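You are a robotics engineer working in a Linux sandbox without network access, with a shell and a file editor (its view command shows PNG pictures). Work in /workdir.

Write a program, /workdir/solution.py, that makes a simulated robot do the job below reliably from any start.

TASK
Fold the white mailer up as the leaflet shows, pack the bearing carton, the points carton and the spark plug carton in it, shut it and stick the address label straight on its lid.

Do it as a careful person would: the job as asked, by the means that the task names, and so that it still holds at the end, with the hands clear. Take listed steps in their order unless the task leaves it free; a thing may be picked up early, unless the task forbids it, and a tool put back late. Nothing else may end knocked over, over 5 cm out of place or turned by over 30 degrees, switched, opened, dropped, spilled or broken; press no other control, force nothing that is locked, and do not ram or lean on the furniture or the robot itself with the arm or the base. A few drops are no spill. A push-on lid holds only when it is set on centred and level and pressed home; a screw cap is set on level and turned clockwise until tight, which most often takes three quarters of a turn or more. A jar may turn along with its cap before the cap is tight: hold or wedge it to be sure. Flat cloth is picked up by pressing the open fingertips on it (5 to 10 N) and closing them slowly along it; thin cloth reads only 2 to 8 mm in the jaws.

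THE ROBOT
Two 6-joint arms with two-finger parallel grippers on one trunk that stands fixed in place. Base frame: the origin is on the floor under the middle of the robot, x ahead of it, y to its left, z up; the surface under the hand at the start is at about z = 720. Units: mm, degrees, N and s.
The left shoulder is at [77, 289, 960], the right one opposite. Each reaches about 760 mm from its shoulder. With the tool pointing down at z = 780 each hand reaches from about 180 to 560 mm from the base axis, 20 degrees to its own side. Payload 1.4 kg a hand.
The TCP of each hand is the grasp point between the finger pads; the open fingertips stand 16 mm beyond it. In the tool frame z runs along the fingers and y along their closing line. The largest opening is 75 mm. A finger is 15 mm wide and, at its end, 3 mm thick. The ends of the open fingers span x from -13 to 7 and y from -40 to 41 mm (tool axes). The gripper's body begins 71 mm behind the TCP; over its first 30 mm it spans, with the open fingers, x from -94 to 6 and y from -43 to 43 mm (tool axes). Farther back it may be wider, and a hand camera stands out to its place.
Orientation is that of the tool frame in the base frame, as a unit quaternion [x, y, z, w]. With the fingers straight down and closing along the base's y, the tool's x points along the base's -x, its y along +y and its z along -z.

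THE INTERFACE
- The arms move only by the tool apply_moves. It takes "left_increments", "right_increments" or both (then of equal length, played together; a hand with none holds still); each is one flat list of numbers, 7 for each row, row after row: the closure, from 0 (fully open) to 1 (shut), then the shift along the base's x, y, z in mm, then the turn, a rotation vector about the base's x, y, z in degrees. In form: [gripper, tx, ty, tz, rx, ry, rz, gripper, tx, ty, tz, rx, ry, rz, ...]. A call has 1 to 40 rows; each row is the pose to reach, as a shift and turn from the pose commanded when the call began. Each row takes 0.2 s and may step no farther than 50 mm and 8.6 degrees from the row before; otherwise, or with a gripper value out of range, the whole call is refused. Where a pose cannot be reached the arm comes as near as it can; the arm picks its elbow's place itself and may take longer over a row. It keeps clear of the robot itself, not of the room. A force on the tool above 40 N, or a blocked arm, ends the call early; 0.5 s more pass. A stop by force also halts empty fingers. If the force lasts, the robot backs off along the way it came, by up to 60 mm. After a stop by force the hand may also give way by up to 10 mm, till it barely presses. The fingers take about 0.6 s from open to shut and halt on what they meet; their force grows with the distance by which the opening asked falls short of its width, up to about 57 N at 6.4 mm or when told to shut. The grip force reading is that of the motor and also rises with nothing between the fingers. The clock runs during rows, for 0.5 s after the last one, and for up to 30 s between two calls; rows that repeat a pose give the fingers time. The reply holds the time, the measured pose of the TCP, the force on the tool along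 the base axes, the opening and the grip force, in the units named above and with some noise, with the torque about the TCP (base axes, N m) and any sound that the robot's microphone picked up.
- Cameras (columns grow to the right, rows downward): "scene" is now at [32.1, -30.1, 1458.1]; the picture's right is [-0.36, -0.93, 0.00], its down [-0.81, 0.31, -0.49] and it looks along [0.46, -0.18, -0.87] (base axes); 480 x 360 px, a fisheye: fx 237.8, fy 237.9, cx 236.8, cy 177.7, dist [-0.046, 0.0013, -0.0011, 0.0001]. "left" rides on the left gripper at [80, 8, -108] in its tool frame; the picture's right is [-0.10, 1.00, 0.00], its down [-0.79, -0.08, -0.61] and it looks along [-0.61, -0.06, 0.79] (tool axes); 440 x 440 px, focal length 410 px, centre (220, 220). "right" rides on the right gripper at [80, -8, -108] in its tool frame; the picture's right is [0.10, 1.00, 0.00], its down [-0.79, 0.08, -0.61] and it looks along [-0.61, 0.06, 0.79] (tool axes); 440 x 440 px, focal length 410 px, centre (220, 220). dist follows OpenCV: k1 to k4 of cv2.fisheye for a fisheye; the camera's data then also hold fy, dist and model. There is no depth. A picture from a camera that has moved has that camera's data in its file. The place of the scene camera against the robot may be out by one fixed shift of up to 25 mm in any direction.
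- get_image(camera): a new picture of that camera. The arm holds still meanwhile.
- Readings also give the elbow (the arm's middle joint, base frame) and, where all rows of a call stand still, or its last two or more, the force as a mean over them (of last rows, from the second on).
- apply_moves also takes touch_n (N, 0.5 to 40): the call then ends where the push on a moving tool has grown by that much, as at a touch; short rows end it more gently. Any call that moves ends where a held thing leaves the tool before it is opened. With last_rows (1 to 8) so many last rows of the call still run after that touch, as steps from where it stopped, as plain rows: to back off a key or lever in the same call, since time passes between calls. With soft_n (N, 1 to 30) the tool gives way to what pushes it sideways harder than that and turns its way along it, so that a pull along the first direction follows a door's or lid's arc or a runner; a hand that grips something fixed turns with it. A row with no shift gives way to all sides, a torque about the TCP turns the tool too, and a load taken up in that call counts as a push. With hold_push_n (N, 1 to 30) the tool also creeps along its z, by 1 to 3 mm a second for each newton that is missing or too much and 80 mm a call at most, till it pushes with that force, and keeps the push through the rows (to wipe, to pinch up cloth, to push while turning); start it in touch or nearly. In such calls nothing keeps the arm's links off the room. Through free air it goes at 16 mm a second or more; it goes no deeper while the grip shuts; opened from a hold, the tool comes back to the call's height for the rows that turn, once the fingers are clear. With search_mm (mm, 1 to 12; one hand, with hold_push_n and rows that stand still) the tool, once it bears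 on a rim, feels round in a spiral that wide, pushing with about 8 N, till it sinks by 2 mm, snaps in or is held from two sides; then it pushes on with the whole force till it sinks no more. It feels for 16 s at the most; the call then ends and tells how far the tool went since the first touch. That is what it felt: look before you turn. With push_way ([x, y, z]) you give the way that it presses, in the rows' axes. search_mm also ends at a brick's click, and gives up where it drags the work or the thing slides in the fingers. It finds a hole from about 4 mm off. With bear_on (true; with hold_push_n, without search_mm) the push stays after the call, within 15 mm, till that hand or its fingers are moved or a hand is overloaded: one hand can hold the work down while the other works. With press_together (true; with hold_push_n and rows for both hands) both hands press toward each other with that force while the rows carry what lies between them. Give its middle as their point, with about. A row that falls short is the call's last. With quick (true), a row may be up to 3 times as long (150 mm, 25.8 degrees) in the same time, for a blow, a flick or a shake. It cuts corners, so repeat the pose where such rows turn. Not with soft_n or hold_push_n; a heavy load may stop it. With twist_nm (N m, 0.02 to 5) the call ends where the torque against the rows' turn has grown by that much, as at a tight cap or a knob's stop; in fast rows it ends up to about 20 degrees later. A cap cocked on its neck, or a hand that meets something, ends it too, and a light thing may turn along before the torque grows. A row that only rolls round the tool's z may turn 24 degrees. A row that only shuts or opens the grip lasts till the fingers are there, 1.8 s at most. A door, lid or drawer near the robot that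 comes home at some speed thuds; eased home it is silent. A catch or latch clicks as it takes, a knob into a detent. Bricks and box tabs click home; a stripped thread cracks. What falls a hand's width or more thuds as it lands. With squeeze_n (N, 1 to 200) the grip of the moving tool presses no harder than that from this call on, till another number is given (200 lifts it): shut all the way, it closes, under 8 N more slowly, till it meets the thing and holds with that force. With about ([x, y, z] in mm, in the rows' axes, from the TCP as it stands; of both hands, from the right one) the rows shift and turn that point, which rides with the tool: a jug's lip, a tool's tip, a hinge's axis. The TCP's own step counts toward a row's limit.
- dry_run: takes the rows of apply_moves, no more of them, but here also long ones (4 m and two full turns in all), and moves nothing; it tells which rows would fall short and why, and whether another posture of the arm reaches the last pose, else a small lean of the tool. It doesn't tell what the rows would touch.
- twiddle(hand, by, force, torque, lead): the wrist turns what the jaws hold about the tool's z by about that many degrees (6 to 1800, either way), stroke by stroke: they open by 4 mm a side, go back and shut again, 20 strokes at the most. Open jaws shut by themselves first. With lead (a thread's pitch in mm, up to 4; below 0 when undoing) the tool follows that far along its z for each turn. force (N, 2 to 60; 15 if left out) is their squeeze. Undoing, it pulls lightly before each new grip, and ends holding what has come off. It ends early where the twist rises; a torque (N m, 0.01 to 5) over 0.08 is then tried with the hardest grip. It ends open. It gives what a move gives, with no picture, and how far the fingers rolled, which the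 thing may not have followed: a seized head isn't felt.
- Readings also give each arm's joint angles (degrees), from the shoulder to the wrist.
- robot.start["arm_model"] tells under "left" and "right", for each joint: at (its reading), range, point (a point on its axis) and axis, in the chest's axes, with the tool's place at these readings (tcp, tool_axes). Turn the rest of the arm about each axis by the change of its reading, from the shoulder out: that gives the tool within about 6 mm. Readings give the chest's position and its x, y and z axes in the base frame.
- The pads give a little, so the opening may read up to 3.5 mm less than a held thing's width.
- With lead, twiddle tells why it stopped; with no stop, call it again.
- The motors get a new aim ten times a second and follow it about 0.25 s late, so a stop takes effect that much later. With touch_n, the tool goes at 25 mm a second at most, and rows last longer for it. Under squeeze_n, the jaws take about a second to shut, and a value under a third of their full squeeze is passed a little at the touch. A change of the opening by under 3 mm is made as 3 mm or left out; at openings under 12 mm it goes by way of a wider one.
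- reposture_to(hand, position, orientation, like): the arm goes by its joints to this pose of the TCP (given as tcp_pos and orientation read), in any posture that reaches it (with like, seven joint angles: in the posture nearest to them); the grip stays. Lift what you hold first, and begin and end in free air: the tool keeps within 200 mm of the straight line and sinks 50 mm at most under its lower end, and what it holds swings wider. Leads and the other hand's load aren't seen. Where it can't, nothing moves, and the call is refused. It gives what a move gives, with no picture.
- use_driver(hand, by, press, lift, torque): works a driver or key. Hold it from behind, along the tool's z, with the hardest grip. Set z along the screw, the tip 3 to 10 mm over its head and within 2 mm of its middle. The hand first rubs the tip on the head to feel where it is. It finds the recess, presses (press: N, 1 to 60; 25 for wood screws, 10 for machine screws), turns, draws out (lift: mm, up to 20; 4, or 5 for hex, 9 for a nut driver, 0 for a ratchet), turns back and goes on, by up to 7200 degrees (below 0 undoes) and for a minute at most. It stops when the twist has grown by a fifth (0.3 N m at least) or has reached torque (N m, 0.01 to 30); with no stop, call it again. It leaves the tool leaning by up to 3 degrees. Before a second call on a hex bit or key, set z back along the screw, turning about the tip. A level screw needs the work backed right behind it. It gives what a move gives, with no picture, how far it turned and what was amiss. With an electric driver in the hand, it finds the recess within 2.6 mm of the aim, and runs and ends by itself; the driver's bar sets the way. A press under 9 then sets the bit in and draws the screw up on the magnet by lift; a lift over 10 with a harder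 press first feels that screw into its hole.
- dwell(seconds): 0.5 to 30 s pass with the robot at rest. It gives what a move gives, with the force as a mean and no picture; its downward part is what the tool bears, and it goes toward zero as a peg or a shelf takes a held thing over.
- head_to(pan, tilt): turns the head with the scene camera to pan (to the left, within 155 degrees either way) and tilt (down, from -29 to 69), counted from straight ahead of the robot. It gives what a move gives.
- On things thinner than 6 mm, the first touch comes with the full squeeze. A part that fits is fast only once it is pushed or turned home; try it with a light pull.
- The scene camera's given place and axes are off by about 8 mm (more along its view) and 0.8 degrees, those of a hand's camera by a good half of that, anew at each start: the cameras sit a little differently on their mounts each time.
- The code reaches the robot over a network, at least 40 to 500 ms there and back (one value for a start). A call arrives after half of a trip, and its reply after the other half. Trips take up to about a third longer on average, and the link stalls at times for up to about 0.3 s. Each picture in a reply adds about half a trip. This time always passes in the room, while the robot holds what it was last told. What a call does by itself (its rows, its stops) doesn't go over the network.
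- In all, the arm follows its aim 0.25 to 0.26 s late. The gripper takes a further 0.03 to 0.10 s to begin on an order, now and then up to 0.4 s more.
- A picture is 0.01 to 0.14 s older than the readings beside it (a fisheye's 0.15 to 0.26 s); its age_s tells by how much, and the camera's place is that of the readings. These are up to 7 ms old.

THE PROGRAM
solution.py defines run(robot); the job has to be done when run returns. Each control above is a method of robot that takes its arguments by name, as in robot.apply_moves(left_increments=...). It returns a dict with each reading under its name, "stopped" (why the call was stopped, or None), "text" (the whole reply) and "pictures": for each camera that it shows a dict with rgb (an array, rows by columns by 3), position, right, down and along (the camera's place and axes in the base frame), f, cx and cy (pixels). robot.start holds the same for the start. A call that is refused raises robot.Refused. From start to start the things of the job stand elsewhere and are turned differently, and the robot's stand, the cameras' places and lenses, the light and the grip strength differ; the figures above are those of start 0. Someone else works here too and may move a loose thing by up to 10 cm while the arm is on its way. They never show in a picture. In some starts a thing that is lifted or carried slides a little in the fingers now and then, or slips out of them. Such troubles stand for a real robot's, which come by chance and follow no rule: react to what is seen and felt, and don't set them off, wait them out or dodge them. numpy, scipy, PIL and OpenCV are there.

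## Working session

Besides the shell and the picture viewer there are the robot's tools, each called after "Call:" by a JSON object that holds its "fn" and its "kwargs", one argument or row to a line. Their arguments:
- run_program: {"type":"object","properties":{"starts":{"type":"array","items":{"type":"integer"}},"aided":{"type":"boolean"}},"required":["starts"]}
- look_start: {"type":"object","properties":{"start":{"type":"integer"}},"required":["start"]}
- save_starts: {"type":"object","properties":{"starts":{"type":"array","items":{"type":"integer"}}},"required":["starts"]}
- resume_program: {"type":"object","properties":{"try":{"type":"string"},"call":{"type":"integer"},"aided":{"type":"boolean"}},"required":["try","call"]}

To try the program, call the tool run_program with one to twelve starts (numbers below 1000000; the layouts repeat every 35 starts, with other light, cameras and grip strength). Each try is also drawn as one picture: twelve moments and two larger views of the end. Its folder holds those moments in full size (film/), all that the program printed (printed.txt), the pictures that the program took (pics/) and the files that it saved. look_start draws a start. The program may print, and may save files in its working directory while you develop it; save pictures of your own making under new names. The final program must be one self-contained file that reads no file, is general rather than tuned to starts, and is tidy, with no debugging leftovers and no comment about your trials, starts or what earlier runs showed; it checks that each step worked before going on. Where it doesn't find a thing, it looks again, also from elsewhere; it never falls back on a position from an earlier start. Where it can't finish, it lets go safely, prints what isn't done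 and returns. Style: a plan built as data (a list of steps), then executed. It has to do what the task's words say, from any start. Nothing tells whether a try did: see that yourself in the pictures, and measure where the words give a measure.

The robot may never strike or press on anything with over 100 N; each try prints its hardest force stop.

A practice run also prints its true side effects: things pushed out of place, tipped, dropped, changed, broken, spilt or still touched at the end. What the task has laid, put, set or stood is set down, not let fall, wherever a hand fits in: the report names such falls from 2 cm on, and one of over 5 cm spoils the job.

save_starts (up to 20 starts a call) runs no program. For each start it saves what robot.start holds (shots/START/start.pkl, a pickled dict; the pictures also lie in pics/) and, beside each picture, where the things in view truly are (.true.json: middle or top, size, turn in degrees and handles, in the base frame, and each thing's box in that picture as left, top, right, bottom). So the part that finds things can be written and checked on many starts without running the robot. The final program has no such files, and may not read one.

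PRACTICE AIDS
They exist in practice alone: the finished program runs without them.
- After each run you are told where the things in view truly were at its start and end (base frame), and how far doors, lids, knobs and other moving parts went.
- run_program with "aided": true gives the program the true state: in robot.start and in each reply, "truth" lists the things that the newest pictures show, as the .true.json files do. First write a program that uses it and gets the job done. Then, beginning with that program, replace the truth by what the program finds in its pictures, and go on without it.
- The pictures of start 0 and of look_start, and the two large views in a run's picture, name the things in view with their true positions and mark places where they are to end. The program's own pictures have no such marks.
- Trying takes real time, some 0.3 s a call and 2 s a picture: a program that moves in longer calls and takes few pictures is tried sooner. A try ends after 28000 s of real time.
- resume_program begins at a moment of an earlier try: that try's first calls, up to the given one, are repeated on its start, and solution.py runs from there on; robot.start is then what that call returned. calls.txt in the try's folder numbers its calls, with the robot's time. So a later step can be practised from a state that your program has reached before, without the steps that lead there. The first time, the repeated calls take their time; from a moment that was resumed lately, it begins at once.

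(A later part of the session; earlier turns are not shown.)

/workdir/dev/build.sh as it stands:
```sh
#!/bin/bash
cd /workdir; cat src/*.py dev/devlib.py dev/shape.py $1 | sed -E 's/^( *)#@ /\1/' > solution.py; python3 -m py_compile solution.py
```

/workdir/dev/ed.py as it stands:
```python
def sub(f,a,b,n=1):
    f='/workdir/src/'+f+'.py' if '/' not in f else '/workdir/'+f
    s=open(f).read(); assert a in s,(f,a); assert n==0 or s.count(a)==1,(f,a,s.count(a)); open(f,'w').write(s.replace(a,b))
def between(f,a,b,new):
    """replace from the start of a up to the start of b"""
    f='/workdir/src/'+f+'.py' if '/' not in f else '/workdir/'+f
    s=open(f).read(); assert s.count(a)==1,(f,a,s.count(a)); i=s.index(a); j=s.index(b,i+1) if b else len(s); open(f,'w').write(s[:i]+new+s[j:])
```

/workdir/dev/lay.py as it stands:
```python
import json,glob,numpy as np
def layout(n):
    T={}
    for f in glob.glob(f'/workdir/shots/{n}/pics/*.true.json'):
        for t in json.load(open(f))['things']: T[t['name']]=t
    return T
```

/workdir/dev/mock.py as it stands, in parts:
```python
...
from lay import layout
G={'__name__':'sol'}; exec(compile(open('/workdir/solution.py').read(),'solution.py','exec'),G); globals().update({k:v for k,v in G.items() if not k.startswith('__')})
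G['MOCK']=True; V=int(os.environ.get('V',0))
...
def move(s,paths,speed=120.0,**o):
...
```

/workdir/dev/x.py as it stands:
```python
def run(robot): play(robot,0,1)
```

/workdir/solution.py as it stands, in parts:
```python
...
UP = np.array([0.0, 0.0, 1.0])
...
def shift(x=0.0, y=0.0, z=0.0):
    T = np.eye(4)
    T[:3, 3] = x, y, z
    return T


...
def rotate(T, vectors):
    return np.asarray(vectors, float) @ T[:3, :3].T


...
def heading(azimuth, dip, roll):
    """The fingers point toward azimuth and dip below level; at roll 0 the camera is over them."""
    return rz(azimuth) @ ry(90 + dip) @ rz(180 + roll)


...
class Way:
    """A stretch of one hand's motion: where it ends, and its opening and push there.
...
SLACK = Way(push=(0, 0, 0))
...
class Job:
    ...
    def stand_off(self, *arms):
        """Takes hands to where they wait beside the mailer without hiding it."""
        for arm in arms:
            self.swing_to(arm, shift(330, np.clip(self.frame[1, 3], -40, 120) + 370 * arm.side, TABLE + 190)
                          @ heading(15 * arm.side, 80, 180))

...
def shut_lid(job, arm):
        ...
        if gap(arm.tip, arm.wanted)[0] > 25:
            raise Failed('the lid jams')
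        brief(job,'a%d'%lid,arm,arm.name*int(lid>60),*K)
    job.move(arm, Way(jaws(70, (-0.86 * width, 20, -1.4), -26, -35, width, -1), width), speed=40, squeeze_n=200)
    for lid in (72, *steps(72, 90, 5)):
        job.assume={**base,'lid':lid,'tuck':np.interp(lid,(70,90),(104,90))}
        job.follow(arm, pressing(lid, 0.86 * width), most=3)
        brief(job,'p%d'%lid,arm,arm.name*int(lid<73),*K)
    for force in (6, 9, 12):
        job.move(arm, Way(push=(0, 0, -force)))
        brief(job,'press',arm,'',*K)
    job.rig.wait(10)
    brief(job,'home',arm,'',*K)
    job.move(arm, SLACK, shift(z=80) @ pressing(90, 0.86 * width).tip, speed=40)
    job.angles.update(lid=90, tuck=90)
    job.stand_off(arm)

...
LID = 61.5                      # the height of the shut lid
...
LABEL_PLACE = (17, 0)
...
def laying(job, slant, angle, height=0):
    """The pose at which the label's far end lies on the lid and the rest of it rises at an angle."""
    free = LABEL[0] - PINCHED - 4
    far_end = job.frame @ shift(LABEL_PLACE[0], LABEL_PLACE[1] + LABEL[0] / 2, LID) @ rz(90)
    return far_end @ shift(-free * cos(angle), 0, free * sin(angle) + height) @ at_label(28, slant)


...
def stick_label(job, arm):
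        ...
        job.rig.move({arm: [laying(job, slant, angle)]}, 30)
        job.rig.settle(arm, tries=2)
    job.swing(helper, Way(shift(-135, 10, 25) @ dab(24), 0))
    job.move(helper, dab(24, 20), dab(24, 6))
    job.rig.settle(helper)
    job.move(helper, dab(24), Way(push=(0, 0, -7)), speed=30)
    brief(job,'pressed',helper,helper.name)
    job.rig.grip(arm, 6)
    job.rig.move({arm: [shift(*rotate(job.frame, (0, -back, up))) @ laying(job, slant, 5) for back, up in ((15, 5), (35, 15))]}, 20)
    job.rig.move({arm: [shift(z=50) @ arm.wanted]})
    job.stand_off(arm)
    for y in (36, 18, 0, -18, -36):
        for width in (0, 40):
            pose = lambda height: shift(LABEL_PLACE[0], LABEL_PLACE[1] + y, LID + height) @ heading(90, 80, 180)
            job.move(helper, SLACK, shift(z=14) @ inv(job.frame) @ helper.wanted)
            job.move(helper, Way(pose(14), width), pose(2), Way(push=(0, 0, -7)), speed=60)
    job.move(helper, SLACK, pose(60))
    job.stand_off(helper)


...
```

```bash
cd /workdir && for x in 440 452; do sed -i -E "s/^SHUTTING = Station\([0-9]+,/SHUTTING = Station($x,/" src/e_place.py; dev/build.sh dev/x.py; echo X $x; V=1 timeout 400 python3 -u dev/mock.py 18,20 12 19; done
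```

```text
X 440
#### layout 18 [20, 10, 55, 0]
  == 12 pack the bearing carton
    shove right [440.   0.] -90
   close look bearing carton [0. 0. 0.] 0.0 0
    do2085/pack1492: [l beari 4]
  == 13 pack the points carton
   close look points carton [0. 0. 0.] 0.0 0
    do2085/pack1492: [r point 4]
  == 14 pack the spark plug carton
   close look spark plug carton [0. 0. 0.] 0.0 0
    do2085/pack1485: [l spark 6]
    do2085/pack1492: [l spark 4]
  == 15 fold the left wing in
  == 16 fold the right wing in
  == 17 fold the tuck in
  == 18 shut the lid
    do2085/shut_lid1957: [r LOAD -12]
  == 19 stick the label on
   label 30 5 [ 0.  0. -6.] 0.0 1
    do2085/stick_lab2024/peel_labe2010: [r feeder 6]
    do2085/stick_lab2024/peel_labe2015: [r feeder 7]
    do2085/stick_lab2037: cmd 26 plate/plate
    do2085/stick_lab2040: cmd 32 plate/plate
    stick_lab2042/stand_off1159: cmd 15 link/plate
   8 s
#### layout 20 [125, 95, 215, 70]
  == 12 pack the bearing carton
    shove left [440.  70.] -90
   close look bearing carton [0. 0. 0.] 0.0 0
    do2085/pack1492: [l beari 4]
  == 13 pack the points carton
   close look points carton [0. 0. 0.] 0.0 0
    do2085/pack1492: [r point 4]
  == 14 pack the spark plug carton
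   close look spark plug carton [0. 0. 0.] 0.0 0
    do2085/pack1485: [l spark 7]
    do2085/pack1492: [l spark 4]
  == 15 fold the left wing in
  == 16 fold the right wing in
  == 17 fold the tuck in
  == 18 shut the lid
    do2085/shut_lid1957: [r LOAD -13]
    do2085/shut_lid1961: [r LOAD -11]
  == 19 stick the label on
   label 30 15 [ 0.  0. -6.] 0.0 1
    do2085/stick_lab2024/peel_labe2010: [r feeder 6]
    do2085/stick_lab2024/peel_labe2015: [r feeder 6]
    do2085/stick_lab2035: cmd 39 plate/plate
    do2085/stick_lab2037: cmd 20 plate/plate
    do2085/stick_lab2040: cmd 28 plate/plate
    stick_lab2042/stand_off1159: cmd 26 link/plate
   8 s
X 452
#### layout 18 [20, 10, 55, 0]
  == 12 pack the bearing carton
    shove right [452.   0.] -90
   close look bearing carton [0. 0. 0.] 0.0 0
    do2085/pack1492: [l beari 4]
  == 13 pack the points carton
   close look points carton [0. 0. 0.] 0.0 0
    do2085/pack1492: [r point 4]
  == 14 pack the spark plug carton
   close look spark plug carton [0. 0. 0.] 0.0 0
    do2085/pack1485: [l spark 6]
    do2085/pack1492: [l spark 4]
  == 15 fold the left wing in
  == 16 fold the right wing in
  == 17 fold the tuck in
  == 18 shut the lid
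    do2085/shut_lid1957: [r LOAD -13]
  == 19 stick the label on
   label 30 5 [ 0.  0. -6.] 0.0 1
    do2085/stick_lab2024/peel_labe2010: [r feeder 6]
    do2085/stick_lab2024/peel_labe2015: [r feeder 7]
    do2085/stick_lab2037: cmd 26 plate/plate
    do2085/stick_lab2040: cmd 32 plate/plate
    stick_lab2042/stand_off1159: cmd 15 link/plate
   8 s
#### layout 20 [125, 95, 215, 70]
  == 12 pack the bearing carton
    shove left [452.  70.] -90
   close look bearing carton [0. 0. 0.] 0.0 0
    do2085/pack1492: [l beari 4]
  == 13 pack the points carton
   close look points carton [0. 0. 0.] 0.0 0
    do2085/pack1492: [r point 4]
  == 14 pack the spark plug carton
   close look spark plug carton [0. 0. 0.] 0.0 0
    do2085/pack1485: [l spark 7]
    do2085/pack1492: [l spark 4]
  == 15 fold the left wing in
  == 16 fold the right wing in
  == 17 fold the tuck in
  == 18 shut the lid
    do2085/shut_lid1957: [r LOAD -14]
    do2085/shut_lid1961: [r LOAD -11]
  == 19 stick the label on
   label 30 15 [ 0.  0. -6.] 0.0 1
    do2085/stick_lab2024/peel_labe2010: [r feeder 6]
    do2085/stick_lab2024/peel_labe2015: [r feeder 6]
    do2085/stick_lab2035: cmd 39 plate/plate
    do2085/stick_lab2037: cmd 21 plate/plate
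    do2085/stick_lab2040: cmd 28 plate/plate
    stick_lab2042/stand_off1159: cmd 26 link/plate
   8 s
```

```bash
cd /workdir && sed -i -E "s/^SHUTTING = Station\([0-9]+,/SHUTTING = Station(440,/" src/e_place.py; cd dev && python3 - <<'E'
from ed import *
sub('g_lid','for force in (6, 9, 12):','for force in (6, 9):')
between('h_label','    job.rig.move({arm: [shift(*rotate(job.frame, (0, -back, up)))','    job.stand_off(helper)\n','''    away = [shift(*rotate(job.frame, way)) @ laying(job, slant, 5) for way in ((0, -15, 5), (0, -35, 15), (110, -45, 60))]
    job.rig.move({arm: away[:2]}, 20)
    job.rig.move({arm: away[2:]})
    job.stand_off(arm)
    job.move(helper, SLACK, dab(24, 25))
    for y, width in product((36, 18, 0, -18, -36), (0, 40)):
        pose = lambda height: shift(LABEL_PLACE[0], LABEL_PLACE[1] + y, LID + height) @ heading(60, 80, 180)
        job.move(helper, Way(pose(14), width), pose(2), Way(push=-7 * UP), SLACK, pose(14), speed=60)
    job.move(helper, pose(60))
''')
E
cd ..; dev/build.sh dev/x.py; V=1 timeout 400 python3 -u dev/mock.py 18,20 18 19; cp solution.py /tmp/sol_mock.py; sed -i "s#open('/workdir/solution.py')#open(os.environ.get('SOL','/workdir/solution.py'))#" dev/mock.py; (SOL=/tmp/sol_mock.py timeout 1500 python3 -u dev/mock.py "*range(35)" > /tmp/mock_all.txt 2>&1 &)
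```

```text
#### layout 18 [20, 10, 55, 0]
  == 18 shut the lid
  == 19 stick the label on
   label 30 5 [ 0.  0. -6.] 0.0 1
    do2085/stick_lab2024/peel_labe2010: [r feeder 6]
    do2085/stick_lab2024/peel_labe2015: [r feeder 7]
    do2085/stick_lab2037: cmd 26 plate/plate
    do2085/stick_lab2041: cmd 32 plate/plate
   3 s
#### layout 20 [125, 95, 215, 70]
  == 18 shut the lid
  == 19 stick the label on
   label 30 15 [ 0.  0. -6.] 0.0 1
    do2085/stick_lab2024/peel_labe2010: [r feeder 6]
    do2085/stick_lab2024/peel_labe2015: [r feeder 6]
    do2085/stick_lab2035: cmd 39 plate/plate
    do2085/stick_lab2037: cmd 20 plate/plate
    do2085/stick_lab2041: cmd 28 plate/plate
   3 s
```

Call:
{"fn": "run_program", "kwargs": {
  "starts": [20],
  "aided": true
}}

```text
start 20: the program ran to its end; ended at 762 s after 416 calls; force stops 0; side effects: none; picture: runs/073_start20/film.png
truly, at the start (base frame, mm): white mailer middle [466.0, 18.0, 721.0], turned -2.0 degrees; white mailer inside top [466.0, 22.0, 723.0], turned -2.0 degrees; points carton middle [258.0, -214.0, 730.0], turned -15.0 degrees; spark plug carton middle [343.0, 408.0, 732.0], turned -162.0 degrees; address label middle [476.0, -234.0, 795.0], turned -72.0 degrees; white mailer left front ear middle [336.0, -69.0, 721.0], turned to -0.0 degrees (shut 90.0, open 0.0); white mailer left outer wall middle [332.0, 22.0, 721.0], turned to 0.0 degrees (shut 90.0, open 0.0); white mailer left wall top middle [298.0, 23.0, 721.0], turned to 0.0 degrees (shut 90.0, open 0.0); white mailer left back ear middle [341.0, 112.0, 721.0], turned to 0.0 degrees (shut 90.0, open 0.0); white mailer left inner wall middle [265.0, 24.0, 721.0], turned to 0.0 degrees (shut 90.0, open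 0.0); white mailer left lid wing middle [357.0, 205.0, 721.0], turned to 0.0 degrees (shut 90.0, open 0.0); white mailer front wall middle [463.0, -74.0, 721.0], turned to 0.0 degrees (shut 90.0, open 0.0); label feeder middle [512.0, -222.0, 757.0], turned -72.0 degrees; white mailer lid middle [471.0, 200.0, 721.0], turned to -0.0 degrees (shut 90.0, open 0.0); white mailer back wall middle [469.0, 110.0, 721.0], turned to -0.0 degrees (shut 90.0, open 0.0); white mailer tuck flap middle [474.0, 287.0, 721.0], turned to -0.0 degrees (shut 90.0, open 0.0)
truly, at the end (base frame, mm): white mailer middle [421.0, 230.0, 722.0], turned -65.0 degrees; bearing carton middle [462.0, 497.0, 729.0], turned 20.0 degrees; white mailer inside top [424.0, 231.0, 723.0], turned -65.0 degrees; points carton middle [258.0, -214.0, 730.0], turned -15.0 degrees; spark plug carton middle [486.0, 497.0, 750.0], turned -160.0 degrees; address label middle [476.0, -234.0, 795.0], turned -72.0 degrees; white mailer left inner wall middle [335.0, 412.0, 722.0], turned to 0.0 degrees (shut 90.0, open 0.0); white mailer left wall top middle [350.0, 382.0, 722.0], turned to -0.0 degrees (shut 90.0, open 0.0); white mailer left outer wall middle [364.0, 351.0, 722.0], turned to 0.0 degrees (shut 90.0, open 0.0); label feeder middle [512.0, -222.0, 757.0], turned -72.0 degrees; white mailer left back ear middle [449.0, 383.0, 722.0], turned to -0.0 degrees (shut 90.0, open 0.0); white mailer left front ear middle [285.0, 306.0, 722.0], turned to 0.0 degrees (shut 90.0, open 0.0); white mailer left lid wing middle [538.0, 411.0, 722.0], turned to 0.0 degrees (shut 90.0, open 0.0); white mailer back wall middle [504.0, 269.0, 722.0], turned to -0.0 degrees (shut 90.0, open 0.0); white mailer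 front wall middle [338.0, 191.0, 722.0], turned to 0.1 degrees (shut 90.0, open 0.0); white mailer lid middle [586.0, 307.0, 721.0], turned to 0.0 degrees (shut 90.0, open 0.0)
truly, parts that move: white mailer left front ear turns from 90 (shut) to 0 (open) degrees: -0 at the start, -0 to -0 on the way, 0 at the end; white mailer left outer wall turns from 90 (shut) to 0 (open) degrees: 0 at the start, 0 to 0 on the way, 0 at the end; white mailer left wall top turns from 90 (shut) to 0 (open) degrees: 0 at the start, 0 to 0 on the way, -0 at the end; white mailer left back ear turns from 90 (shut) to 0 (open) degrees: 0 at the start, 0 to 0.1 on the way, -0 at the end; white mailer left inner wall turns from 90 (shut) to 0 (open) degrees: 0 at the start, 0 to 0 on the way, 0 at the end; white mailer left lid wing turns from 90 (shut) to 0 (open) degrees: 0 at the start, 0 to 0.1 on the way, 0 at the end; white mailer front wall turns from 90 (shut) to 0 (open) degrees: 0 at the start, 0 to 0.1 on the way, 0.1 at the end; white mailer lid turns from 90 (shut) to 0 (open) degrees: -0 at the start, -0 to -0 on the way, 0 at the end
ed r [-39.5   8.8   3.2] F[ 0.6 -4.2  8.1] w0 g41 
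[187] at [445.  95.] -23.7 share 1.00 err [-4.   3.7  0.3]
[203] dragged l [-53.8 256.9   5.4] F[-2.4 -4.6  8.3] w0 g44 
[204] dragged r [  6.6 -26.6   4.3] F[ 1.6 -2.6  8.3] w0 g42 
[209] at [437. 143.] -36.6 share 1.00 err [-3.6  3.3  0.4]
[226] dragged l [-96.9 253.4   4.9] F[-1.8 -4.7  8.6] w0 g44 
[227] dragged r [ 13.3 -25.    3.8] F[2.1 1.3 7.7] w0 g42 
[232] at [417. 216.] -59.4 share 1.00 err [-3.3  3.5  0.6]
[246] dragged l [-136.4  118.6    4.8] F[ 1.3 -6.  10.4] w0 g44 
[247] dragged r [110.9  -7.6   5.7] F[3.3 1.1 8.4] w0 g42 
[252] at [416. 229.] -63.8 share 1.00 err [-3.8  3.4  0.2]
[266] dragged l [-133.7  104.     5.2] F[ 1.7 -5.  10.9] w0 g44 
[267] dragged r [125.4  -1.2   4.9] F[ 4.6 -3.7  7. ] w0 g42 
[272] at [417. 233.] -64.4 share 0.99 err [-4.2  2.8  0.6]
[286] dragged l [-132.9   99.7    4.7] F[ 1.2 -6.  11. ] w0 g44 
[287] dragged r [124.5   8.2   5.3] F[ 1.8  4.1 10.1] w0 g42 
[292] at [417. 233.] -64.4 share 0.99 err [-4.3  3.6  0.6]
[306] dragged l [-132.2   99.8    5.1] F[ 1.8 -6.4 10.9] w0 g44 
[307] dragged r [127.7  -1.8   5.7] F[ 3.4 -0.5  7.7] w0 g42 
[312] at [417. 233.] -64.4 share 0.99 err [-4.   3.2  0.6]
[326] dragged l [-131.9   99.8    4.6] F[ 1.5 -5.5 10.4] w0 g44 
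[327] dragged r [125.9   3.9   5.6] F[ 2.   2.5 11. ] w0 g42 
[332] at [417. 233.] -64.4 share 0.99 err [-4.   3.2  0.6]
[346] dragged l [-131.7   98.5    4.4] F[ 1.4 -6.1 10.8] w0 g44 
[347] dragged r [127.4   2.2   5.2] F[ 2.5  2.3 10.4] w0 g42 
[352] at [417. 233.] -64.4 share 0.99 err [-4.1  3.1  0.6]
[366] dragged l [-130.7  100.     5. ] F[ 1.3 -5.9 11.5] w0 g45 
[367] dragged r [127.2   0.6   5.4] F[2.4 1.5 9. ] w0 g42 
[372] at [417. 233.] -64.4 share 1.00 err [-4.   3.2  0.6]
[386] dragged l [-132.2   98.5    4.3] F[ 1.3 -6.5 11.5] w0 g43 
[387] dragged r [128.1  -0.5   5.7] F[ 4.3 -2.5  7.8] w0 g41 
[392] at [417. 233.] -64.5 share 1.00 err [-4.1  3.1  0.5]
[406] dragged l [-131.9   98.6    5. ] F[ 1.5 -5.9 10.3] w0 g44 
[407] dragged r [126.4   2.7   4.7] F[ 2.4  2.5 10.7] w0 g42 
[412] at [417. 233.] -64.6 share 1.00 err [-4.2  2.9  0.4]
Trouble as I tried to lay the mailer ready: the mailer doesn't get to its place.
   lean ('right', np.float64(6.8444098134702065))
GAVE UP lay the mailer ready
[416] failed l [-271.5   32.3  190.8] F[ 0.2  0.2 -0.5] w0 r [ 398.  -290.4  189.2] F[0.3 1.8 0.4] w0 | bW=0 fW=0 LbE=0 LfE=0 LinW=0 Llidwing=0 LoutW=0 LWtop=0 lid=0 | [421, 230, 722] yaw -65 tilt 0
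```

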